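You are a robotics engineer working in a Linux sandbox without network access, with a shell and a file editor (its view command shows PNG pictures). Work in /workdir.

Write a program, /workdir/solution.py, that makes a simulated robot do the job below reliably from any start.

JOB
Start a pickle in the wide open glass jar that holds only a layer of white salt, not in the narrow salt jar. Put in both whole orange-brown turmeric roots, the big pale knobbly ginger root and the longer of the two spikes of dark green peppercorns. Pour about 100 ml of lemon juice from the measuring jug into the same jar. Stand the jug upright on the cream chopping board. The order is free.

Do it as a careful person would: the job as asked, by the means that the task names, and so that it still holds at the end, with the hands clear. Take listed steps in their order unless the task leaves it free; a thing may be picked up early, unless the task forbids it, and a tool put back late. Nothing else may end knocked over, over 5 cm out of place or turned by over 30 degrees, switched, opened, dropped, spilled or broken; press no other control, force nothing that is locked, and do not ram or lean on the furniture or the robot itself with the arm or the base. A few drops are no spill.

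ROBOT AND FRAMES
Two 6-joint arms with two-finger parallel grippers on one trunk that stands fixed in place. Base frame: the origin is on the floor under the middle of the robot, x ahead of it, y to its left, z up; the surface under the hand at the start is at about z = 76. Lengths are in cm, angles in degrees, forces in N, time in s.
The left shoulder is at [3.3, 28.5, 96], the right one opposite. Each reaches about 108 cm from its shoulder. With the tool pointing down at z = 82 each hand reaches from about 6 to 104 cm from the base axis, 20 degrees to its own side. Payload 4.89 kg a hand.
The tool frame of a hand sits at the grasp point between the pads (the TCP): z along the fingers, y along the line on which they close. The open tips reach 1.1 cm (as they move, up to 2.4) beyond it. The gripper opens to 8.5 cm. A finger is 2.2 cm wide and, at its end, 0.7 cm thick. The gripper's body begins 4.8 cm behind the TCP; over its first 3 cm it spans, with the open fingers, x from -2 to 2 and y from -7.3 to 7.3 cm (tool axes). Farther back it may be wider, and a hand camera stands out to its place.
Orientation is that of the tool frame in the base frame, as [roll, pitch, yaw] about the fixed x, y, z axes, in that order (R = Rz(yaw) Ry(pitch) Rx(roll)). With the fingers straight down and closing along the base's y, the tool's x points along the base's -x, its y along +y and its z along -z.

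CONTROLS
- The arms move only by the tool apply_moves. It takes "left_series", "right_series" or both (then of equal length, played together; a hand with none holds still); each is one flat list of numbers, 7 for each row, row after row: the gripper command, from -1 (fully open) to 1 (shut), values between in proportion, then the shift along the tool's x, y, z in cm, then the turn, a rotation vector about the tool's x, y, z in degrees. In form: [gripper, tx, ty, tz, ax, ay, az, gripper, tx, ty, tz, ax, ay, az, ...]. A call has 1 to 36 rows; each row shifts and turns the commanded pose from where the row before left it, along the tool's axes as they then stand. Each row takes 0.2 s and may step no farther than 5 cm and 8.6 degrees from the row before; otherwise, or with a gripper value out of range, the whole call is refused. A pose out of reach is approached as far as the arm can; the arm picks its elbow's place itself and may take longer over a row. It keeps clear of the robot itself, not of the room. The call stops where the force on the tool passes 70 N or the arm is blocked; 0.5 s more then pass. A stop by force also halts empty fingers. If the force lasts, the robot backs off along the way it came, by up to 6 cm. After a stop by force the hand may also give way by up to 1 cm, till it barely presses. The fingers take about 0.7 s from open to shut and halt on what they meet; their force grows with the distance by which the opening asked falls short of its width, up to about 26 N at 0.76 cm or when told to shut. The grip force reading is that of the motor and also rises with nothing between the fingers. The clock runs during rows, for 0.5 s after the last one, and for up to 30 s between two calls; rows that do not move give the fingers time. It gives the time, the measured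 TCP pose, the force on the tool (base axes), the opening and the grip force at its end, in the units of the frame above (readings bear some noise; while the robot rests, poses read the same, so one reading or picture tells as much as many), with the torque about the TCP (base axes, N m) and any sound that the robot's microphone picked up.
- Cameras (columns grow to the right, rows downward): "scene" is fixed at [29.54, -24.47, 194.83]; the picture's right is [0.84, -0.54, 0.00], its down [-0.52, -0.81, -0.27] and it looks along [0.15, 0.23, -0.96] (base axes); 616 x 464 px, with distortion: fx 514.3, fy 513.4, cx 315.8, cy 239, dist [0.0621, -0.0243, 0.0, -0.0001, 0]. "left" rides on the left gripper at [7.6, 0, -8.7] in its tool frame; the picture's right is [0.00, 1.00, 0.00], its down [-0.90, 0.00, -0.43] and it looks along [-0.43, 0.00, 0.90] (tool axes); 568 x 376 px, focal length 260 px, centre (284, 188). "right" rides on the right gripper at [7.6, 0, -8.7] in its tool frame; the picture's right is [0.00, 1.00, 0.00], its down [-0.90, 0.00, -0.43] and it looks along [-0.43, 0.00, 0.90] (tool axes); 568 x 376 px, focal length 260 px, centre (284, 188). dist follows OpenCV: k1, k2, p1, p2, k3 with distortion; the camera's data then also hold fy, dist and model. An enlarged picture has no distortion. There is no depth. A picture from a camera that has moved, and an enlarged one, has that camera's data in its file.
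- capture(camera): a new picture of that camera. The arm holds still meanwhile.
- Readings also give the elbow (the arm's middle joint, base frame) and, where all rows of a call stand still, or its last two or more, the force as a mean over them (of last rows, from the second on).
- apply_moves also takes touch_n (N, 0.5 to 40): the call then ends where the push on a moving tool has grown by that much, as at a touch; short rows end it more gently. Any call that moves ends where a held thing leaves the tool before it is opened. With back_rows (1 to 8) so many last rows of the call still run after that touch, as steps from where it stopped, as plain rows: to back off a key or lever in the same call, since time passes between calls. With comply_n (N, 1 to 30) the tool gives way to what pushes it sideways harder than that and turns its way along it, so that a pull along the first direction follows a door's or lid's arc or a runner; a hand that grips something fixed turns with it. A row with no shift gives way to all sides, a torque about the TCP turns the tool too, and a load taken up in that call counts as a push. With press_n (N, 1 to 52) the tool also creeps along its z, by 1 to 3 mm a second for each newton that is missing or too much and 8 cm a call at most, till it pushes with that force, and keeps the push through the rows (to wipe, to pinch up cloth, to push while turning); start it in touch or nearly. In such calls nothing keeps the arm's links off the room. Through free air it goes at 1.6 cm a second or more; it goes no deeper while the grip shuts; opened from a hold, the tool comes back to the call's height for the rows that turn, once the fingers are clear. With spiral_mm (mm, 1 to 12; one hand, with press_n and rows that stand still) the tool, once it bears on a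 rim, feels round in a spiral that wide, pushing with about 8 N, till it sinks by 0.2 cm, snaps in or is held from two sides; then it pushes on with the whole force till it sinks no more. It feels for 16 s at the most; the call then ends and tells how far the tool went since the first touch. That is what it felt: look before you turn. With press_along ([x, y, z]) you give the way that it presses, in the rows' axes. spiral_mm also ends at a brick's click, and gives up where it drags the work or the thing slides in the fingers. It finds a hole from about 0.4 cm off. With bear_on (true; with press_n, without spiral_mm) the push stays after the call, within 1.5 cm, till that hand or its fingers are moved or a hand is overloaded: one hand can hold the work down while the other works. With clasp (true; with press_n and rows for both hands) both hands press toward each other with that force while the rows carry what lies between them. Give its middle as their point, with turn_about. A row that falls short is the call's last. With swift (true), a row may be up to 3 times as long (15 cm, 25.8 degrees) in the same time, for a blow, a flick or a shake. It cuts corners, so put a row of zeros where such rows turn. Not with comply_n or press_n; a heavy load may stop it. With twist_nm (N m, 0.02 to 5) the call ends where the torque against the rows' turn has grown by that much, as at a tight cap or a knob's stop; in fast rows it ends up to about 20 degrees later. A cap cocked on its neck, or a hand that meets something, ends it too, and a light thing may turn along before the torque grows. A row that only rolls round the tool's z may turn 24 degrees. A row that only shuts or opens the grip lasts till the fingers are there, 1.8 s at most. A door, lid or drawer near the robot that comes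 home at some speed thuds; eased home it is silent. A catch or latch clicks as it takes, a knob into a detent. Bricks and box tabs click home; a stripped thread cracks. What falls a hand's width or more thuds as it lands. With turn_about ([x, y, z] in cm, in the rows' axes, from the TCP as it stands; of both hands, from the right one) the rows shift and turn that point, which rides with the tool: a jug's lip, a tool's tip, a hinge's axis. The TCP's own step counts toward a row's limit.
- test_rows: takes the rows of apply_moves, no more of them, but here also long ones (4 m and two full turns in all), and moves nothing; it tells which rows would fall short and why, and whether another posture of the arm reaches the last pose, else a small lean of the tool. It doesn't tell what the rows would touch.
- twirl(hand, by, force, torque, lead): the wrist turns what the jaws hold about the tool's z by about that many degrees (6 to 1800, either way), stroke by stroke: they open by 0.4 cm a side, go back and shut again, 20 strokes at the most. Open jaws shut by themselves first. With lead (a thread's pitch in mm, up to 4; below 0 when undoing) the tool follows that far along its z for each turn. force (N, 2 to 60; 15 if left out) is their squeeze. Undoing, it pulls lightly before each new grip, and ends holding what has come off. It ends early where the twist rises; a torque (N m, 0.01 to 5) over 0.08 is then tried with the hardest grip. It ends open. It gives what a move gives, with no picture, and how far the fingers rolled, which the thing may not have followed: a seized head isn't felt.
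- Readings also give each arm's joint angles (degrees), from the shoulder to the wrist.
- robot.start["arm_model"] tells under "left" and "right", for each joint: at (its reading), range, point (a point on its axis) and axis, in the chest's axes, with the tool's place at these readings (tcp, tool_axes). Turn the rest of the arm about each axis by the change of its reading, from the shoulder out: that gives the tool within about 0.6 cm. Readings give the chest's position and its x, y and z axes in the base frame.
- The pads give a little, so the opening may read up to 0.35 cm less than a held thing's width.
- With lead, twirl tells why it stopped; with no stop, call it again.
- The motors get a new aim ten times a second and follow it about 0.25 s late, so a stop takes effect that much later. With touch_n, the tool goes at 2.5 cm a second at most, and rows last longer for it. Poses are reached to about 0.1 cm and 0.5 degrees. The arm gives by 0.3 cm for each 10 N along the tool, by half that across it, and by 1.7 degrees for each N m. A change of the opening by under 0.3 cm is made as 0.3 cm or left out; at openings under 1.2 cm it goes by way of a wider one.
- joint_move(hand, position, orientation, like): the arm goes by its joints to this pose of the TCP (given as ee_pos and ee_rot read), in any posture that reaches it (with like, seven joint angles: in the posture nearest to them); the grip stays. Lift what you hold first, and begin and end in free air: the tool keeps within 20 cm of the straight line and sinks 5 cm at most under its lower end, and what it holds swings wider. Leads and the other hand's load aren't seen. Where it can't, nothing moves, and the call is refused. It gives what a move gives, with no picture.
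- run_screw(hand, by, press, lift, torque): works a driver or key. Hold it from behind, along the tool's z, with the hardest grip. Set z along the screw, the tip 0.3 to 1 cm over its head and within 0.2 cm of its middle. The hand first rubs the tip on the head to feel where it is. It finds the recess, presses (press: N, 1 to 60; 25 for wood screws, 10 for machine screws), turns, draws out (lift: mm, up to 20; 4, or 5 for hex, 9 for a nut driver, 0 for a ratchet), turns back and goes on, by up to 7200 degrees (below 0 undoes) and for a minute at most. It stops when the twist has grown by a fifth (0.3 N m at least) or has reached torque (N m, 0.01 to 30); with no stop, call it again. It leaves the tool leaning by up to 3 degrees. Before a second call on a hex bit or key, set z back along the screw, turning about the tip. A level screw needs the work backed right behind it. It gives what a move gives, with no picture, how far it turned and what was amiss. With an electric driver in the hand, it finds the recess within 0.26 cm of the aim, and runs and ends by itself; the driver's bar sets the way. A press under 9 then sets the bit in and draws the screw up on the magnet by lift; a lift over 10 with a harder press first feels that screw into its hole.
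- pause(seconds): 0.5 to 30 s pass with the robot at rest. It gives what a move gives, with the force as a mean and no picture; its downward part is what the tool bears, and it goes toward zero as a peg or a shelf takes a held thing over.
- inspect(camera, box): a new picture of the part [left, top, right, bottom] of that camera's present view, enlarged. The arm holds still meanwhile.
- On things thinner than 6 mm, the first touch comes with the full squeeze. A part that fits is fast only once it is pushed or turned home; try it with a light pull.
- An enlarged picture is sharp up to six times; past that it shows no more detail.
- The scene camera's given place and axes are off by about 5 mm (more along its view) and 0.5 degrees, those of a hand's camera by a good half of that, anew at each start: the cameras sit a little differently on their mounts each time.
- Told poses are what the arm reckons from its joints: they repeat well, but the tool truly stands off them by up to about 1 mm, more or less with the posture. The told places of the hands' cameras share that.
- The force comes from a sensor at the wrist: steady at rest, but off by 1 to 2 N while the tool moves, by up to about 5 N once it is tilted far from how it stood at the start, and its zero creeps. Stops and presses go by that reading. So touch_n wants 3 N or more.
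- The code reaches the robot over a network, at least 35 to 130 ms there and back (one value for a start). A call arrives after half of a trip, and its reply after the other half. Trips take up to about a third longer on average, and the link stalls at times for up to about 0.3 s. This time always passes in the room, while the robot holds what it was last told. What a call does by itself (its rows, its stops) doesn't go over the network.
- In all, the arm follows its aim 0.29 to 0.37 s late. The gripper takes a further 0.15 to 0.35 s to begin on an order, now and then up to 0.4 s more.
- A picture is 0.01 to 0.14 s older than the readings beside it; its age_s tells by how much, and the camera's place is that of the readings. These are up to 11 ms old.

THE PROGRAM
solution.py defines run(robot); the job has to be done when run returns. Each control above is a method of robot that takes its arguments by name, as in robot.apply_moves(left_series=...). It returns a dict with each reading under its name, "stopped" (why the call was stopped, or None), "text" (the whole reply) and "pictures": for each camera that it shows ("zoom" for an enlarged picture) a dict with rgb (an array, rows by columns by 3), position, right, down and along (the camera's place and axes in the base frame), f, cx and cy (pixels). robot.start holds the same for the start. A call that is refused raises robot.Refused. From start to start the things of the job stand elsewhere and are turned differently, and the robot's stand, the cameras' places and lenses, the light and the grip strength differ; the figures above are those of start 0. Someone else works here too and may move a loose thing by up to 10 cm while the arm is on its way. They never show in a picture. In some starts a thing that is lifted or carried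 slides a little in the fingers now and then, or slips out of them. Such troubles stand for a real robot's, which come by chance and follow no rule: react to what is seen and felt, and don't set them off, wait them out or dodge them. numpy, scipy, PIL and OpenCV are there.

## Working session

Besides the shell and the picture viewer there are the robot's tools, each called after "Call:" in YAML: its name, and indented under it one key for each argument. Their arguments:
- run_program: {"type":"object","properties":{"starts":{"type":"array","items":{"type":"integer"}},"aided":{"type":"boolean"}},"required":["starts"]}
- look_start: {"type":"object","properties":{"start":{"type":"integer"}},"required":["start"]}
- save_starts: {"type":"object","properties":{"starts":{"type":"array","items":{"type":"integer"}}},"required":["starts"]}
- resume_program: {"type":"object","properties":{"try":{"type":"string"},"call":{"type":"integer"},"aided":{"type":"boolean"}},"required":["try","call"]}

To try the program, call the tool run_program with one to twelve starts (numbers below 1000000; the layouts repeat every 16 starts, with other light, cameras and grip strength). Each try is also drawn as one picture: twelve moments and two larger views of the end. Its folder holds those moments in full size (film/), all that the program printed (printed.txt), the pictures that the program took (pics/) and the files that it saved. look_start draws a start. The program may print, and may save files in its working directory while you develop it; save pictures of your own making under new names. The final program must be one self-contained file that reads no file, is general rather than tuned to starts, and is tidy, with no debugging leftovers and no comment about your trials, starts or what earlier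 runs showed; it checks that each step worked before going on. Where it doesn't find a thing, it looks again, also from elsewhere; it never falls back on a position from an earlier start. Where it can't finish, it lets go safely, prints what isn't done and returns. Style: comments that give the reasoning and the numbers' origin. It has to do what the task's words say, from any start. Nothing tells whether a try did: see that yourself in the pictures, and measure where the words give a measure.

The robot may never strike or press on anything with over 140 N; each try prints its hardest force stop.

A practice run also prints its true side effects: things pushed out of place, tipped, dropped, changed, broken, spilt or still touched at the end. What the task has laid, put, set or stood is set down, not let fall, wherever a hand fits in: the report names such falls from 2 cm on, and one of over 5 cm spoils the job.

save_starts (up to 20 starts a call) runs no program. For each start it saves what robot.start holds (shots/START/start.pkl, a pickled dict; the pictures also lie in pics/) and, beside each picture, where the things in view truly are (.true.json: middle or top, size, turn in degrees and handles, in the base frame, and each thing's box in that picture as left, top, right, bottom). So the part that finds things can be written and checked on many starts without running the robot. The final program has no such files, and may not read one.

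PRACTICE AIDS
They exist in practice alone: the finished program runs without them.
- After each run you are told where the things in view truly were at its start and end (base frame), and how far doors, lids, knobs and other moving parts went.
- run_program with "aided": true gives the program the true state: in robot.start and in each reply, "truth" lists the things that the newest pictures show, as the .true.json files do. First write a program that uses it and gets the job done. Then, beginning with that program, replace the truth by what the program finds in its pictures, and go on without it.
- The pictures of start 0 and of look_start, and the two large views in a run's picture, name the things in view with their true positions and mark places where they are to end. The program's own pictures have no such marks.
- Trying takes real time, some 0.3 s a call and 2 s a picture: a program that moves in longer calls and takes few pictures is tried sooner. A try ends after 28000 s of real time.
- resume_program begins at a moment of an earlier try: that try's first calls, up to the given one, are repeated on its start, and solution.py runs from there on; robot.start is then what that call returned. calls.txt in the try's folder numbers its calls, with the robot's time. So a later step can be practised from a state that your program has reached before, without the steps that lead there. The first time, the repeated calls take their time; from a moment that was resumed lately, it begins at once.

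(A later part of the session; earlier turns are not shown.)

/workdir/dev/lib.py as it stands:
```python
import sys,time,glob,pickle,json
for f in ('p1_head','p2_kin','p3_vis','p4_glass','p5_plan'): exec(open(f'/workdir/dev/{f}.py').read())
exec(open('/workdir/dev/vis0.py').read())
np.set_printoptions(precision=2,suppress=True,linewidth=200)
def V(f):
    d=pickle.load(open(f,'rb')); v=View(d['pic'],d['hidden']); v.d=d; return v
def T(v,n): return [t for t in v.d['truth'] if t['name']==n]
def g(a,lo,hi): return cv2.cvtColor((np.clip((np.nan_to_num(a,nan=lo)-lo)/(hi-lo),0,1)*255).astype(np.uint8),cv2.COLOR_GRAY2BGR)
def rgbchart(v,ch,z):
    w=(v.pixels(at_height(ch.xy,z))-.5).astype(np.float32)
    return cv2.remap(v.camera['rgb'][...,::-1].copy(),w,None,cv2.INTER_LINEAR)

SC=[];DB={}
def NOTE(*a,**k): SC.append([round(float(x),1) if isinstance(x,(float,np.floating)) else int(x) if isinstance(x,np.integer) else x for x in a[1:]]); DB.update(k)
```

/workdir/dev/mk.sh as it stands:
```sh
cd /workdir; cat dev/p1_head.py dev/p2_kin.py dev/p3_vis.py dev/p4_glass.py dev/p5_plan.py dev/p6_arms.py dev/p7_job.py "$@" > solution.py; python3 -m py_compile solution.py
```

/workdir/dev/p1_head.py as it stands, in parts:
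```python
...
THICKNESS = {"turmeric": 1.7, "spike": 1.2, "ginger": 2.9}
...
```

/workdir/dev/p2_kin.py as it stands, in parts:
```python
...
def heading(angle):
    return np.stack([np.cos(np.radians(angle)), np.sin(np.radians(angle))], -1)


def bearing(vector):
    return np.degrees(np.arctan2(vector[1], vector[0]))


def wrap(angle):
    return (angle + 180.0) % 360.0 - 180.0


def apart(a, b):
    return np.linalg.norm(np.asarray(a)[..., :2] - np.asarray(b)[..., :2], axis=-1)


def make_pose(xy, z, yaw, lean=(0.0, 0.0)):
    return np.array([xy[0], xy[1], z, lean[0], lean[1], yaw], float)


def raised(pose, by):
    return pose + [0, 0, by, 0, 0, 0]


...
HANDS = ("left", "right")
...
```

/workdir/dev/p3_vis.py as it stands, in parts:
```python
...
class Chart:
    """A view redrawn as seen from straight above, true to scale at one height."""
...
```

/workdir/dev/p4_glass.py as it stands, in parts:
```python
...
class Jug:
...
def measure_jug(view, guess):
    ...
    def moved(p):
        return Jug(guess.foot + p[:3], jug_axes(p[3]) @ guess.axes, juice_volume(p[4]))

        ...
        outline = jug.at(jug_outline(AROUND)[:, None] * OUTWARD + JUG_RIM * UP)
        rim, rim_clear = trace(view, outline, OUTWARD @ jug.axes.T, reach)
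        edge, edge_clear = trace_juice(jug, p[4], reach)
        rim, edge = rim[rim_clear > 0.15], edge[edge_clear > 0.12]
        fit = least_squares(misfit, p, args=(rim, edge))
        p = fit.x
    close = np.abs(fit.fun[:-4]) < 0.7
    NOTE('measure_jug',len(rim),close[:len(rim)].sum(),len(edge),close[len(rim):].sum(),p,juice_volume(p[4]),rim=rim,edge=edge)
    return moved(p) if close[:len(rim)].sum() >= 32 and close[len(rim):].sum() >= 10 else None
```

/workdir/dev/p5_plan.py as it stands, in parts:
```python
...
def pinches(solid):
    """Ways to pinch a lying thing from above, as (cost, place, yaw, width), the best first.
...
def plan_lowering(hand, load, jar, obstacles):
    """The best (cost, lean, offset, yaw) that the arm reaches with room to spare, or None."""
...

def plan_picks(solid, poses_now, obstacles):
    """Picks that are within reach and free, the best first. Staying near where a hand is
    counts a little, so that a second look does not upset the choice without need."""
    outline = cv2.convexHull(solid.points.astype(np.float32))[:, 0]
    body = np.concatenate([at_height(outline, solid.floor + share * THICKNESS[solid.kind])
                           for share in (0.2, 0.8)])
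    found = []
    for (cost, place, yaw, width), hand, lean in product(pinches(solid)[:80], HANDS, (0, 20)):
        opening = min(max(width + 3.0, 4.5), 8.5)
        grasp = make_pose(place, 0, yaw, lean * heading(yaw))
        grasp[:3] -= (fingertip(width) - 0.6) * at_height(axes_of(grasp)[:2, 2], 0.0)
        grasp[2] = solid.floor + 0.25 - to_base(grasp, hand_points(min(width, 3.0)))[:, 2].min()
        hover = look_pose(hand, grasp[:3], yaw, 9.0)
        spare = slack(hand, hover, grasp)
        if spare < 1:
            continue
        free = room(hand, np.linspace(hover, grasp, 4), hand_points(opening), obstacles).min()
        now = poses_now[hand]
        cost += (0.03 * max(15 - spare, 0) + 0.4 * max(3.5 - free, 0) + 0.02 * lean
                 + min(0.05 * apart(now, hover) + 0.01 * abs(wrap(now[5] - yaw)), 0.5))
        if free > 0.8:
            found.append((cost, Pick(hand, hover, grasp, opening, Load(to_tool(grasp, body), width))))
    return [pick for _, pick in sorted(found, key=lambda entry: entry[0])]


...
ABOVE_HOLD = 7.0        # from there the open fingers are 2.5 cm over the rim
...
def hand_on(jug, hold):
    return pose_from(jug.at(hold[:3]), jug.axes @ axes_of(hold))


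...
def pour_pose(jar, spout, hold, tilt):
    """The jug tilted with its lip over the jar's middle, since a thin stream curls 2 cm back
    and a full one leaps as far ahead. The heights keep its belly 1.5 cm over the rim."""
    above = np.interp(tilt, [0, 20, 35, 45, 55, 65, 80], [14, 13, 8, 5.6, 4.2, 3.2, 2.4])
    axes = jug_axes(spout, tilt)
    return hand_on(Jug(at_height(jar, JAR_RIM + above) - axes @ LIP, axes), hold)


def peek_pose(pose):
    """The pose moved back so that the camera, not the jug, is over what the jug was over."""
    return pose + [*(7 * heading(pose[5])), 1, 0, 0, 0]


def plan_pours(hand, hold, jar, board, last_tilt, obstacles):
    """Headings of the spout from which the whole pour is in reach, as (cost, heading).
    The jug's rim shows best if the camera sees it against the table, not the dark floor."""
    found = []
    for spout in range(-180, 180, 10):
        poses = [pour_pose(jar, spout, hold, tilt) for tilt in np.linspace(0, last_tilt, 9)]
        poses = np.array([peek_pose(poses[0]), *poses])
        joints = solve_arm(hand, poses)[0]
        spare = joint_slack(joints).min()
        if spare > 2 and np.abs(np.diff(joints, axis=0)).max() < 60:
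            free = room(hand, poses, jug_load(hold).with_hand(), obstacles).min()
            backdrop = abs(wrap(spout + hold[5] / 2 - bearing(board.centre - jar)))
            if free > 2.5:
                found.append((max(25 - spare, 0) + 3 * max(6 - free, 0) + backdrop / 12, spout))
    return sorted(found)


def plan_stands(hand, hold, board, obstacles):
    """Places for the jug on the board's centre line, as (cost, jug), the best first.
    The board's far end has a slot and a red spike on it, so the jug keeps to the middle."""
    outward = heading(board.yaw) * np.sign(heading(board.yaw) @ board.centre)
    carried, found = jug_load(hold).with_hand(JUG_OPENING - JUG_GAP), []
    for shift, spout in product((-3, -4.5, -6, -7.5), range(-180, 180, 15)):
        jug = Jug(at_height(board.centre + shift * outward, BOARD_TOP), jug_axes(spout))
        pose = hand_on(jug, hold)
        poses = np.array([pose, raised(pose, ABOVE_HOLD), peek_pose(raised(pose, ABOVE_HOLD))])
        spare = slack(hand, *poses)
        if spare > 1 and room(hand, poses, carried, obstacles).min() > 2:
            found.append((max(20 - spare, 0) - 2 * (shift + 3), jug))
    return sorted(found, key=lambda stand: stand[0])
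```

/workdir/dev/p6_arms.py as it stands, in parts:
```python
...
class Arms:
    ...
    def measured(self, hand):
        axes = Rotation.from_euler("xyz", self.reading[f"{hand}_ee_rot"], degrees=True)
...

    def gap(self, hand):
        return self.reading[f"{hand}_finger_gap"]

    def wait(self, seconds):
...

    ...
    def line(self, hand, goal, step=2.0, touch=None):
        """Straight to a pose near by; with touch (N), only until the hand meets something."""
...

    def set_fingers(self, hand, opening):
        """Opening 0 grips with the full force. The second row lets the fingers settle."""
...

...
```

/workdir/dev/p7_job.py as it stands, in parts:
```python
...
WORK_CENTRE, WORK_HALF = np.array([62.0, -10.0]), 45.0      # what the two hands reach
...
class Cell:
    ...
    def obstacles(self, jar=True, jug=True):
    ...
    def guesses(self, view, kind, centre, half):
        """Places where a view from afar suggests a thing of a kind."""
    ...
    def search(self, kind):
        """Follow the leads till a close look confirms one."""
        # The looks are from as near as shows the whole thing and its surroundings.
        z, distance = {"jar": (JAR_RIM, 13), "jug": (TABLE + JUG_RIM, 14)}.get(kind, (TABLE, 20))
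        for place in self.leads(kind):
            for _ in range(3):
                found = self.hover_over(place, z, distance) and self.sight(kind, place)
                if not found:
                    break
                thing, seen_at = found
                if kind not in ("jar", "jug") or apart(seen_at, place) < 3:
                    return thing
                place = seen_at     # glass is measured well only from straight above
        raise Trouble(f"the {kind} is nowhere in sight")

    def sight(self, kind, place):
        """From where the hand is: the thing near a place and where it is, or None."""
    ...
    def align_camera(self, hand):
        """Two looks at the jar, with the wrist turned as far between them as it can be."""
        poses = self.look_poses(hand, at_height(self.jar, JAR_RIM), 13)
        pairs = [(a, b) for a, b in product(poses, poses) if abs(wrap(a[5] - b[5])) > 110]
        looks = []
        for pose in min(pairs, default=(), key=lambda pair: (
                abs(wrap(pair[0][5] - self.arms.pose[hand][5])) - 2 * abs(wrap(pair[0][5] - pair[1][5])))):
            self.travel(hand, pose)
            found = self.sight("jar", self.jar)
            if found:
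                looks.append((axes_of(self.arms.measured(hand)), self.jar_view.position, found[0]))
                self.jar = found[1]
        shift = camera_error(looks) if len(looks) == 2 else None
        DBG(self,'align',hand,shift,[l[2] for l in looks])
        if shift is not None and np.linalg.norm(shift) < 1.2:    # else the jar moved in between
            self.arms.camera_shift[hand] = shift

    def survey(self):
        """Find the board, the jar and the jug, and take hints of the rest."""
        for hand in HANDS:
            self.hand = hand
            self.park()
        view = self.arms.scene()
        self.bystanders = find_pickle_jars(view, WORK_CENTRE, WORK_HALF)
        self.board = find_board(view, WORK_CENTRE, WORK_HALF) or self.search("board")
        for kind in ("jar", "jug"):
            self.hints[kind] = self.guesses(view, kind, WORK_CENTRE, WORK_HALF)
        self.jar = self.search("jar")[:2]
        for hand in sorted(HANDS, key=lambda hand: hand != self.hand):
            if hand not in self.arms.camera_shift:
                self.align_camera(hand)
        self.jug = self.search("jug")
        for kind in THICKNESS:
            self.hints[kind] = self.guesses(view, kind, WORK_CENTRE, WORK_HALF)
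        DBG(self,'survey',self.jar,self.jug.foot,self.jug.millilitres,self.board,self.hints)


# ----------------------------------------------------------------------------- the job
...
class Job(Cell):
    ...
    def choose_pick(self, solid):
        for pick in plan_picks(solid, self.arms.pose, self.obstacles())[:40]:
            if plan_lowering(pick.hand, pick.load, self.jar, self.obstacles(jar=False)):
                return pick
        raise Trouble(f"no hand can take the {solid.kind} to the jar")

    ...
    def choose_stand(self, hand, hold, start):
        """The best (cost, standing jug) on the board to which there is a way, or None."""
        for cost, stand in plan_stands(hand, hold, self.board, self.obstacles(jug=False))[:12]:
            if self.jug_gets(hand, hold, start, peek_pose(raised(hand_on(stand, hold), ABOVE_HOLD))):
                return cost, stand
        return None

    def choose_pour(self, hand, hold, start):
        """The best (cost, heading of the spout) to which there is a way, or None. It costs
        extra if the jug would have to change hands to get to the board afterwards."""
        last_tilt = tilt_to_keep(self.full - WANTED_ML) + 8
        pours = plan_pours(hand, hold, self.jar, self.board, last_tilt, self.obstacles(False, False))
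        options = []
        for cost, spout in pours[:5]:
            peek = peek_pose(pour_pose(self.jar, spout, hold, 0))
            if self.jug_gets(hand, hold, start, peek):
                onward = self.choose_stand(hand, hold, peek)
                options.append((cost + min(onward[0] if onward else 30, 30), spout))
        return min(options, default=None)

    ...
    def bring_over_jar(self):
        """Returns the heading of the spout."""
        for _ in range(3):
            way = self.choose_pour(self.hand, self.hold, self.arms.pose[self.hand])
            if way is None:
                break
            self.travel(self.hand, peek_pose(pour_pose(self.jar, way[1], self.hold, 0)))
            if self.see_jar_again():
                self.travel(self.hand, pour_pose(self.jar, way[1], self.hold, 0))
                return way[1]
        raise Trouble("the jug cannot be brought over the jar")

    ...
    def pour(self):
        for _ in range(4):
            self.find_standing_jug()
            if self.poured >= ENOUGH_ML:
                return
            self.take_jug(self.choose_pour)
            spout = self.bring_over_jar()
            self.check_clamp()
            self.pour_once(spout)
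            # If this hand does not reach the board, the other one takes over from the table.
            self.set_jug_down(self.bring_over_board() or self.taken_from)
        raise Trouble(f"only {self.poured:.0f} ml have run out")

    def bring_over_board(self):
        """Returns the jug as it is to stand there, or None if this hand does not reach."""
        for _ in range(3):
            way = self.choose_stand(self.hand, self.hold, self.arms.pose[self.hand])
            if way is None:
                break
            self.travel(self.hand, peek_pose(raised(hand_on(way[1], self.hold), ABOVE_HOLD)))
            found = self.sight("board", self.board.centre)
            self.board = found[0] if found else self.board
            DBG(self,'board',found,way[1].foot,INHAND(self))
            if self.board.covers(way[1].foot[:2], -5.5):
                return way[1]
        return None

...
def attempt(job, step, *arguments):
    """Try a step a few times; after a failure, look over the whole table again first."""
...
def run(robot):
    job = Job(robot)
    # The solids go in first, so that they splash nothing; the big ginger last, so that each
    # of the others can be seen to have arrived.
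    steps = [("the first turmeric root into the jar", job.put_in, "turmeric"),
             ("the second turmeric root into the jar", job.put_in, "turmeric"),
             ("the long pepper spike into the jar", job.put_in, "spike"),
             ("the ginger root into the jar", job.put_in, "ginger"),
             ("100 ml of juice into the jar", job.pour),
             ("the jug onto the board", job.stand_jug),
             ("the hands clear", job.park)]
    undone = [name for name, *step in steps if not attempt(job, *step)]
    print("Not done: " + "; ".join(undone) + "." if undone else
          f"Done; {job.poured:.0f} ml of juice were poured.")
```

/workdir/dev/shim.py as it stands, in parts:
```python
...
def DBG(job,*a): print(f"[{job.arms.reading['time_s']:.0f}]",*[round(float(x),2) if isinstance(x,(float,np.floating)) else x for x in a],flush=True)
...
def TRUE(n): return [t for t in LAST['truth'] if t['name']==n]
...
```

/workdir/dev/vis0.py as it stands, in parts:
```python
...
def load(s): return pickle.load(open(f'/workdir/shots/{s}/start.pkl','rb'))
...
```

```bash
cd /workdir && cat > dev/t.py <<'E'
exec(open('/workdir/dev/lib.py').read())
def tile(f,g_,yaw):
    v=V(f); ch=Chart(v,77.4,np.array(g_[:2]),7,0.03); im=rgbchart(v,ch,77.4)
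    fr=heading(np.array([yaw,yaw+90]))
    for s in (-1,1):
        P=np.array(g_[:2])+np.array([[-1.1,s*1.2],[1.1,s*1.2]])@fr
        q=((P-ch.xy[0,0])/ch.cell).astype(int)[:,::-1]
        cv2.line(im,tuple(q[0]),tuple(q[1]),(0,0,255),2)
    return im
fs4=[f for f in sorted(glob.glob('runs/012_start4/v*.pkl'))]
tt={f:pickle.load(open(f,'rb'))['time'] for f in fs4}
near=lambda t:min(fs4,key=lambda f:abs(tt[f]-t))
ims=[tile('runs/012_start3/v034_sight-sight.pkl',(90.19,12.8),50),tile('runs/012_start3/v039_sight-sight.pkl',(90.1,12.97),50),tile(near(133),(81.6,-16.19),-30),tile(near(231),(81.78,-15.74),-30)]
cv2.imwrite('/tmp/a.png',np.hstack(ims))
E
python3 dev/t.py
```

```text
(no output)
```

View /tmp/a.png

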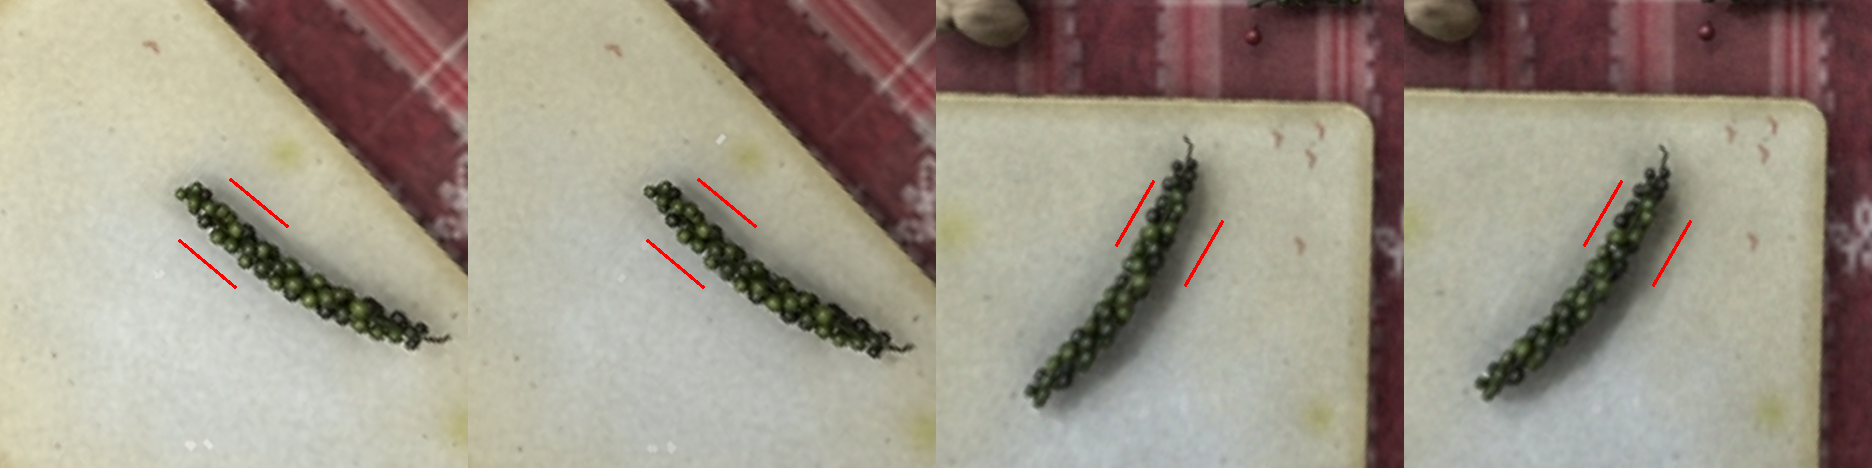

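```bash
cd /workdir && python3 - <<'E'
import re
def sub(f,a,b,n=1):
    s=open(f).read(); assert s.count(a)>=1,(f,a); assert n==0 or s.count(a)==n,(f,a,s.count(a)); open(f,'w').write(s.replace(a,b))
P5='dev/p5_plan.py'; P7='dev/p7_job.py'; P4='dev/p4_glass.py'
sub(P5,'''def peek_pose(pose):
    """The pose moved back so that the camera, not the jug, is over what the jug was over."""
    return pose + [*(7 * heading(pose[5])), 1, 0, 0, 0]


def plan_pours(hand, hold, jar, board, last_tilt, obstacles):
    """Headings of the spout from which the whole pour is in reach, as (cost, heading).
    The jug's rim shows best if the camera sees it against the table, not the dark floor."""
''','''def peek_pose(pose, place):
    """The pose shifted so that the camera looks down on a place, past the jug."""
    return make_pose(place[:2] + 6 * heading(pose[5]), pose[2] + 1, pose[5], pose[3:5])


def jar_peek(jar, spout, hold):
    return peek_pose(pour_pose(jar, spout, hold, 0), jar)


def board_peek(stand, hold):
    pose = raised(hand_on(stand, hold), ABOVE_HOLD)
    return peek_pose(pose, pose)


def plan_pours(hand, hold, jar, last_tilt, obstacles):
    """Headings of the spout from which the whole pour is in reach, as (cost, heading)."""
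''')
sub(P5,"poses = np.array([peek_pose(poses[0]), *poses])","poses = np.array([jar_peek(jar, spout, hold), *poses])")
sub(P5,"            backdrop = abs(wrap(spout + hold[5] / 2 - bearing(board.centre - jar)))\n","")
sub(P5," + backdrop / 12","")
sub(P5,"peek_pose(raised(pose, ABOVE_HOLD))])","board_peek(jug, hold)])")
sub(P7,"peek_pose(raised(hand_on(stand, hold), ABOVE_HOLD))","board_peek(stand, hold)")
sub(P7,"peek_pose(pour_pose(self.jar, spout, hold, 0))","jar_peek(self.jar, spout, hold)")
sub(P7,"peek_pose(pour_pose(self.jar, way[1], self.hold, 0))","jar_peek(self.jar, way[1], self.hold)")
sub(P7,"peek_pose(raised(hand_on(way[1], self.hold), ABOVE_HOLD))","board_peek(way[1], self.hold)")
sub(P7,"plan_pours(hand, hold, self.jar, self.board, last_tilt","plan_pours(hand, hold, self.jar, last_tilt")
# picks
sub(P5,'''def plan_picks(solid, poses_now, obstacles):
    """Picks that are within reach and free, the best first.''','''def plan_picks(solid, ways, poses_now, obstacles):
    """Picks by some pinches that are within reach and free, the best first.''')
sub(P5,''' Staying near where a hand is
    counts a little, so that a second look does not upset the choice without need."""''',''' Staying near where
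    a hand is counts a little, so that a second look does not upset the choice without need."""''')
sub(P5,"product(pinches(solid)[:80], HANDS, (0, 20))","product(ways, HANDS, (0, 20, -25))")
sub(P5,"solid.floor + 0.25 - to_base","solid.floor + 0.1 - to_base")
sub(P5,"+ 0.02 * lean\n","+ 0.02 * abs(lean)\n")
sub(P7,'''        for pick in plan_picks(solid, self.arms.pose, self.obstacles())[:40]:
            if plan_lowering(pick.hand, pick.load, self.jar, self.obstacles(jar=False)):
                return pick
''','''        """One of the best pinches; of the poorer ones only if something is in their way."""
        ways = pinches(solid)
        for some in (ways[:80], ways[80:600:3]):
            for pick in plan_picks(solid, some, self.arms.pose, self.obstacles())[:40]:
                if plan_lowering(pick.hand, pick.load, self.jar, self.obstacles(jar=False)):
                    return pick
''')
# floor of the jug
sub(P4,'''    return moved(p) if close[:len(rim)].sum() >= 32 and close[len(rim):].sum() >= 10 else None''',
'''    if close[:len(rim)].sum() < 32 or close[len(rim):].sum() < 10:
        return None
    return moved(p * [1, 1, 0, 1, 1])       # a change in height is the camera's error''')
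# survey hints
sub(P7,'''        for kind in ("jar", "jug"):
            self.hints[kind] = self.guesses(view, kind, WORK_CENTRE, WORK_HALF)
''','''        for kind, last in (("jar", self.jar), ("jug", self.jug and self.jug.foot[:2])):
            self.hints[kind] = [] if last is None else [last]
            self.hints[kind] += self.guesses(view, kind, WORK_CENTRE, WORK_HALF)
''')
sub(P7,'''        for kind in THICKNESS:
            self.hints[kind] = self.guesses(view, kind, WORK_CENTRE, WORK_HALF)
''','''        for kind in THICKNESS:
            seen = self.guesses(view, kind, WORK_CENTRE, WORK_HALF)
            self.hints[kind] = seen + [place for place in self.hints.get(kind, [])
                                       if all(apart(place, other) > 8 for other in seen)]
''')
sub(P7,'''        if shift is not None and np.linalg.norm(shift) < 1.2:    # else the jar moved in between
            self.arms.camera_shift[hand] = shift
''','''        if shift is not None and np.linalg.norm(shift) < 1.2:    # else the jar moved in between
            self.arms.camera_shift[hand] = shift
            self.jar = self.jar + (looks[1][0] @ shift)[:2]
''')
sub(P7,'''    undone = [name for name, *step in steps if not attempt(job, *step)]
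''','''    for _ in range(2):      # what failed may work later: the jug may have been in its way
        steps = [step for step in steps if not attempt(job, *step[1:])]
    undone = [step[0] for step in steps] + ["the hands clear"] * (not attempt(job, job.park))
''')
sub(P7,''',
             ("the hands clear", job.park)]''',"]")
sub(P7,"    for _ in range(4):\n        try:","    for _ in range(3):\n        try:")
E
cat > dev/exp1.py <<'E'

def SHOW(job,tag):
    DBG(job,tag,[(t['centre'],t['yaw'],t['tilt'],t['foot_top_z']) for t in TRUE('measuring jug')],[(t['top'],t['yaw']) for t in TRUE('chopping board') if 'top' in t],job.arms.gap(job.hand),job.arms.reading[job.hand+'_force'],job.arms.reading[job.hand+'_wrist_torque'],job.arms.measured(job.hand)[:3])
def RELEASE(job):
    SHOW(job,'touch'); job.arms.wait(1); SHOW(job,'wait')
    for w in (4.0,4.3,4.8,6.5):
        job.arms.set_fingers(job.hand,w); SHOW(job,f'open {w}')
def WATCH(job):
    for k in range(3): job.arms.wait(.5); SHOW(job,'watch')
E
sh dev/mk.sh dev/shim.py dev/exp1.py && timeout 550 python3 dev/plantest.py 0 0
```

```text
0 jar [61.4 14.3] jug [40.04 -4.57] 79 board [ 79.8 -12.8]:  | l 26 8 0@-180/0 | l 57 8 0@-180/0 | r 25 9 12@-40/0 | r 25 9 None/0 1.4s
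1 jar [71.6  7.2] jug [47.4  -3.47] 343 board [ 89.9 -22.7]:  | l 42 8 39@110/-1 | l 42 8 30@50/-1 | r 39 8 None/0 | r 27 8 None/0 0.6s
2 jar [51.4  7.7] jug [31.55  0.2 ] 180 board [ 79.8 -12.7]:  | l 40 3 0@-60/0 | l 40 3 0@-60/0 | r 40 3 0@-160/0 | r 40 3 0@-160/0 2.0s
3 jar [56.7 16.3] jug [67.81 -0.5 ] 14 board [93.8 12.1]:  | l 38 8 0@-180/0 | l 63 5 0@-180/0 | r 64 8 16@-30/13 | r 64 5 32@-70/14 1.0s
4 jar [71.9 11.9] jug [52.92 -0.28] 150 board [ 89.8 -17.8]:  | l 63 6 24@120/20 | l 63 9 20@50/20 | r 27 6 None/0 | r 61 9 None/0 0.7s
5 jar [67.2 20.9] jug [43.13 14.07] 70 board [84.8 -7.8]:  | l -0 8 False/False | l 33 8 0@-180/0 | r 50 9 None/0 | r 50 9 None/0 0.6s
6 jar [65.2 22.4] jug [34.17  4.3 ] 287 board [ 79.8 -12.8]:  | l 18 9 0@-180/0 | l 18 9 0@-180/0 | r 50 5 None/0 | r 24 5 None/0 1.0s
7 jar [60.1 22. ] jug [50.11  3.45] 85 board [ 79.8 -12.8]:  | l 20 8 0@-180/0 | l 57 8 0@-180/0 | r 23 9 None/0 | r 46 9 None/0 1.0s
8 jar [56.8 22.6] jug [57.58 -1.61] 255 board [93.8 12.1]:  | l 59 5 0@-50/0 | l -3 5 False/False | r 61 5 None/13 | r 36 5 None/14 0.5s
9 jar [55.4 19.4] jug [41.54 11.43] 79 board [84.8 -7.8]:  | l 12 8 0@-180/0 | l 36 8 0@-180/0 | r 41 9 10@-30/0 | r 46 9 22@130/0 1.5s
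10 jar [55.9  9.6] jug [62.4  -6.74] 344 board [ 84.9 -22.7]:  | l 64 3 16@-50/16 | l 65 2 15@-50/15 | r 53 3 0@-30/0 | r 39 2 1@-170/0 1.7s
11 jar [65.5 26.5] jug [42.28  8.31] 19 board [79.8 -7.8]:  | l 27 8 0@-180/0 | l 28 8 0@-180/0 | r 43 8 None/0 | r 43 8 None/0 1.1s
12 jar [60.1 21.7] jug [45.13 18.54] 84 board [79.8 -7.8]:  | l 7 6 0@-180/0 | l 33 8 0@-180/0 | r 38 6 None/0 | r 60 8 None/0 1.1s
13 jar [60.1 17. ] jug [52.89 -0.99] 288 board [ 79.8 -17.7]:  | l 45 4 0@-180/0 | l 33 2 0@-180/0 | r 61 4 None/0 | r 8 2 None/0 1.0s
14 jar [60.  21.6] jug [38.54  4.93] 202 board [ 84.8 -12.8]:  | l 38 8 0@-180/0 | l 32 8 0@-180/0 | r 58 8 None/0 | r 58 8 None/0 0.9s
15 jar [67.8 13.1] jug [42.53  3.77] 200 board [ 84.8 -17.8]:  | l 45 7 3@-180/3 | l 35 7 3@-180/3 | r 61 7 None/0 | r 61 7 None/0 0.8s
```

Call:
run_program:
  starts: [5,6,7,8,9,10,11,12]
  aided: true

```text
start 5: the program ran to its end; ended at 350 s after 177 calls; force stops 0; side effects: none; picture: runs/014_start5/film.png
truly, at the start (base frame, cm): turmeric root middle [45.2, -0.3, 76.8], turned -64.0 degrees; wide jar middle [67.2, 20.9, 83.6], turned -88.0 degrees; turmeric root middle [59.2, -19.8, 76.8], turned -47.0 degrees; ginger root middle [56.5, -2.6, 77.4], turned 44.0 degrees; green pepper spike middle [89.7, -10.4, 77.4], turned 122.0 degrees; measuring jug middle [42.7, 12.9, 81.8], turned -110.0 degrees; chopping board top [84.8, -7.8, 76.8], turned 88.0 degrees
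truly, at the end (base frame, cm): turmeric root middle [63.7, 21.3, 77.7], turned 112.0 degrees; wide jar middle [67.2, 20.9, 83.6], turned -88.0 degrees; turmeric root middle [68.6, 17.1, 77.7], turned 98.0 degrees; ginger root middle [66.1, 22.1, 80.5], turned 135.0 degrees; green pepper spike middle [69.6, 21.3, 79.7], turned 161.0 degrees; measuring jug middle [84.0, -7.0, 82.6], turned 111.0 degrees; chopping board top [84.8, -7.8, 76.8], turned 88.0 degrees
truly, parts that move: lighter button slides from 0 (shut) to 4 (open) mm: -0 at the start, -0 to -0 on the way, -0 at the end
Trouble: the turmeric did not come up with the hand.
Done; 118 ml of juice were poured. 634 s real 16 s cpu

start 6: the program ran to its end; ended at 183 s after 113 calls; force stops 0; side effects: none; picture: runs/014_start6/film.png
truly, at the start (base frame, cm): turmeric root middle [35.8, -26.3, 76.8], turned -168.0 degrees; wide jar middle [65.2, 22.4, 83.6], turned -35.0 degrees; turmeric root middle [32.2, -12.4, 76.8], turned 9.0 degrees; ginger root middle [58.5, -23.2, 77.4], turned 16.0 degrees; green pepper spike middle [76.5, -10.8, 77.4], turned -104.0 degrees; measuring jug middle [33.8, 5.5, 81.8], turned 107.0 degrees; chopping board top [79.8, -12.8, 76.8], turned 88.0 degrees; orange lid middle [68.0, -44.0, 88.9], turned 90.0 degrees
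truly, at the end (base frame, cm): turmeric root middle [61.5, 22.8, 78.4], turned 107.0 degrees; wide jar middle [65.2, 22.4, 83.6], turned -35.0 degrees; turmeric root middle [26.6, -4.5, 76.8], turned -80.0 degrees; ginger root middle [58.5, -23.2, 77.4], turned 16.0 degrees; green pepper spike middle [76.5, -10.8, 77.4], turned -104.0 degrees; measuring jug middle [33.8, 5.5, 81.8], turned 107.0 degrees; chopping board top [79.8, -12.8, 76.8], turned 88.0 degrees; green pepper spike middle [64.5, -7.2, 76.5], turned 90.0 degrees; peppercorn middle [66.2, 5.9, 76.3], turned 90.0 degrees
truly, parts that move: lighter button slides from 0 (shut) to 4 (open) mm: -0 at the start, -0 to -0 on the way, -0 at the end
  ** MOVED 60.6 turmeric root 13.4 [27.3 -3.8 76.8] [[29.96, 53.9, 118.04], [33.9, -10.64, 96.47]]
Trouble: the right hand stopped on its way: stopped in row 4 (right hand): the held thing left the tool; the commanded p
Trouble: the turmeric did not come up with the hand.
Trouble: there is no free way for the left arm.
Trouble: there is no free way for the left arm.
Trouble: there is no free way for the left arm.
Not done: the second turmeric root into the jar; the long pepper spike into the jar; the ginger root into the jar; 100 ml of juice into the jar; the jug onto the board; the hands clear. 111 s real 11 s cpu

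start 7: the program ran to its end; ended at 392 s after 186 calls; force stops 0; side effects: none; picture: runs/014_start7/film.png
truly, at the start (base frame, cm): turmeric root middle [38.4, 8.2, 76.8], turned 31.0 degrees; wide jar middle [60.1, 22.0, 83.6], turned 90.0 degrees; turmeric root middle [28.5, 2.0, 76.8], turned -134.0 degrees; ginger root middle [52.5, -25.2, 77.4], turned 63.0 degrees; green pepper spike middle [71.6, -8.4, 77.4], turned 165.0 degrees; measuring jug middle [50.0, 2.2, 81.8], turned -95.0 degrees; chopping board top [79.8, -12.8, 76.8], turned 88.0 degrees
truly, at the end (base frame, cm): wide jar middle [60.1, 22.0, 83.6], turned 90.0 degrees; turmeric root middle [59.3, 24.4, 77.6], turned 123.0 degrees; ginger root middle [58.1, 22.3, 81.6], turned 133.0 degrees; measuring jug middle [77.4, -11.9, 82.6], turned 103.0 degrees; chopping board top [79.8, -12.8, 76.8], turned 88.0 degrees
truly, parts that move: lighter button slides from 0 (shut) to 4 (open) mm: -0 at the start, -0 to -0 on the way, -0 at the end
Trouble: the ginger turned in the fingers.
Done; 112 ml of juice were poured. 504 s real 19 s cpu

start 8: the program ran to its end; ended at 309 s after 158 calls; force stops 0; side effects: none; picture: runs/014_start8/film.png
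truly, at the start (base frame, cm): turmeric root middle [48.1, -18.8, 76.8], turned 114.0 degrees; wide jar middle [56.8, 22.6, 83.6], turned -74.0 degrees; turmeric root middle [58.3, -20.3, 76.8], turned -99.0 degrees; ginger root middle [84.3, -17.5, 77.4], turned -55.0 degrees; green pepper spike middle [88.5, 12.4, 77.4], turned -138.0 degrees; measuring jug middle [57.9, -0.4, 81.8], turned 75.0 degrees; chopping board top [93.8, 12.1, 76.8], turned 133.0 degrees
truly, at the end (base frame, cm): wide jar middle [56.8, 22.6, 83.6], turned -74.0 degrees; turmeric root middle [53.2, 23.7, 78.2], turned 11.0 degrees; ginger root middle [58.2, 21.7, 81.7], turned -15.0 degrees; measuring jug middle [91.0, 11.3, 82.6], turned 154.0 degrees; chopping board top [93.8, 12.1, 76.8], turned 133.0 degrees
truly, parts that move: lighter button slides from 0 (shut) to 4 (open) mm: -0 at the start, -0 to -0 on the way, -0 at the end
Done; 109 ml of juice were poured. 672 s real 14 s cpu

start 9: the program ran to its end; ended at 304 s after 153 calls; force stops 0; side effects: none; picture: runs/014_start9/film.png
truly, at the start (base frame, cm): turmeric root middle [53.5, 0.7, 76.8], turned -53.0 degrees; wide jar middle [55.4, 19.4, 83.6], turned 4.0 degrees; turmeric root middle [38.5, -23.8, 76.8], turned -173.0 degrees; ginger root middle [58.0, -17.0, 77.4], turned -37.0 degrees; green pepper spike middle [89.6, -10.2, 77.4], turned -115.0 degrees; measuring jug middle [41.3, 10.2, 81.8], turned -101.0 degrees; chopping board top [84.8, -7.8, 76.8], turned 88.0 degrees; orange lid middle [73.0, -39.0, 88.9], turned 90.0 degrees
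truly, at the end (base frame, cm): wide jar middle [55.4, 19.4, 83.6], turned 4.0 degrees; turmeric root middle [57.7, 18.3, 77.7], turned -114.0 degrees; ginger root middle [56.6, 18.2, 78.8], turned -126.0 degrees; measuring jug middle [83.0, -6.6, 82.6], turned 101.0 degrees; chopping board top [84.8, -7.8, 76.8], turned 88.0 degrees
truly, parts that move: lighter button slides from 0 (shut) to 4 (open) mm: -0 at the start, -0 to -0 on the way, -0 at the end
Done; 109 ml of juice were poured. 737 s real 14 s cpu

start 10: the program ran to its end; ended at 327 s after 166 calls; force stops 0; side effects: none; picture: runs/014_start10/film.png
truly, at the start (base frame, cm): turmeric root middle [39.5, -6.8, 76.8], turned 9.0 degrees; wide jar middle [55.9, 9.6, 83.6], turned -82.0 degrees; turmeric root middle [29.4, -29.6, 76.8], turned -170.0 degrees; ginger root middle [56.4, -32.7, 77.4], turned -91.0 degrees; green pepper spike middle [86.4, -22.0, 77.4], turned -20.0 degrees; measuring jug middle [61.2, -6.4, 81.8], turned 164.0 degrees; chopping board top [84.9, -22.7, 76.8], turned 88.0 degrees; orange lid middle [73.0, -54.0, 88.9], turned 90.0 degrees
truly, at the end (base frame, cm): turmeric root middle [52.7, 7.6, 77.5], turned -145.0 degrees; wide jar middle [55.9, 9.6, 83.6], turned -82.0 degrees; turmeric root middle [58.8, 7.1, 77.6], turned -43.0 degrees; ginger root middle [54.3, 11.2, 81.8], turned 98.0 degrees; measuring jug middle [83.6, -22.2, 82.6], turned 13.0 degrees; chopping board top [84.9, -22.7, 76.8], turned 88.0 degrees
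truly, parts that move: lighter button slides from 0 (shut) to 4 (open) mm: -0 at the start, -0 to -0 on the way, -0 at the end
Done; 107 ml of juice were poured. 514 s real 15 s cpu

start 11: the program ran to its end; ended at 313 s after 156 calls; force stops 0; side effects: none; picture: runs/014_start11/film.png
truly, at the start (base frame, cm): turmeric root middle [42.6, 19.4, 76.8], turned 169.0 degrees; wide jar middle [65.5, 26.5, 83.6], turned -104.0 degrees; turmeric root middle [44.5, -11.0, 76.8], turned 47.0 degrees; ginger root middle [49.7, -27.8, 77.4], turned 171.0 degrees; green pepper spike middle [78.4, -7.2, 77.4], turned 138.0 degrees; measuring jug middle [41.1, 7.9, 81.8], turned -161.0 degrees; chopping board top [79.8, -7.8, 76.8], turned 88.0 degrees
truly, at the end (base frame, cm): turmeric root middle [68.3, 27.4, 78.1], turned -175.0 degrees; wide jar middle [65.5, 26.5, 83.6], turned -104.0 degrees; ginger root middle [64.1, 28.4, 80.9], turned 141.0 degrees; measuring jug middle [77.6, -6.6, 82.6], turned 97.0 degrees; chopping board top [79.8, -7.8, 76.8], turned 88.0 degrees
truly, parts that move: lighter button slides from 0 (shut) to 4 (open) mm: -0 at the start, -0 to -0 on the way, -0 at the end
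Done; 122 ml of juice were poured. 668 s real 13 s cpu

start 12: the program ran to its end; ended at 368 s after 192 calls; force stops 0; side effects: none; picture: runs/014_start12/film.png
truly, at the start (base frame, cm): turmeric root middle [27.4, 0.7, 76.8], turned -54.0 degrees; wide jar middle [60.1, 21.7, 83.6], turned 166.0 degrees; turmeric root middle [26.4, -9.9, 76.8], turned -150.0 degrees; ginger root middle [52.1, 2.2, 77.4], turned -164.0 degrees; green pepper spike middle [81.8, -4.7, 77.4], turned -2.0 degrees; measuring jug middle [45.0, 17.3, 81.8], turned -96.0 degrees; chopping board top [79.8, -7.8, 76.8], turned 88.0 degrees; orange lid middle [68.0, -39.0, 88.9], turned 90.0 degrees; small pickle jar middle [68.0, -39.0, 82.9], turned 90.0 degrees; green pepper spike middle [64.5, -2.2, 76.5], turned 90.0 degrees
truly, at the end (base frame, cm): turmeric root middle [59.3, 26.2, 78.5], turned 69.0 degrees; wide jar middle [60.1, 21.7, 83.6], turned 166.0 degrees; turmeric root middle [60.8, 19.7, 77.8], turned -172.0 degrees; ginger root middle [61.7, 20.6, 80.8], turned -64.0 degrees; green pepper spike middle [59.1, 24.7, 78.2], turned 4.0 degrees; measuring jug middle [77.5, -6.4, 82.6], turned 108.0 degrees; chopping board top [79.8, -7.8, 76.8], turned 88.0 degrees
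truly, parts that move: lighter button slides from 0 (shut) to 4 (open) mm: -0 at the start, -0 to -0 on the way, -0 at the end
Trouble: there is no free way for the left arm.
Trouble: there is no free way for the left arm.
Trouble: there is no free way for the left arm.
Done; 107 ml of juice were poured. 533 s real 19 s cpu
```

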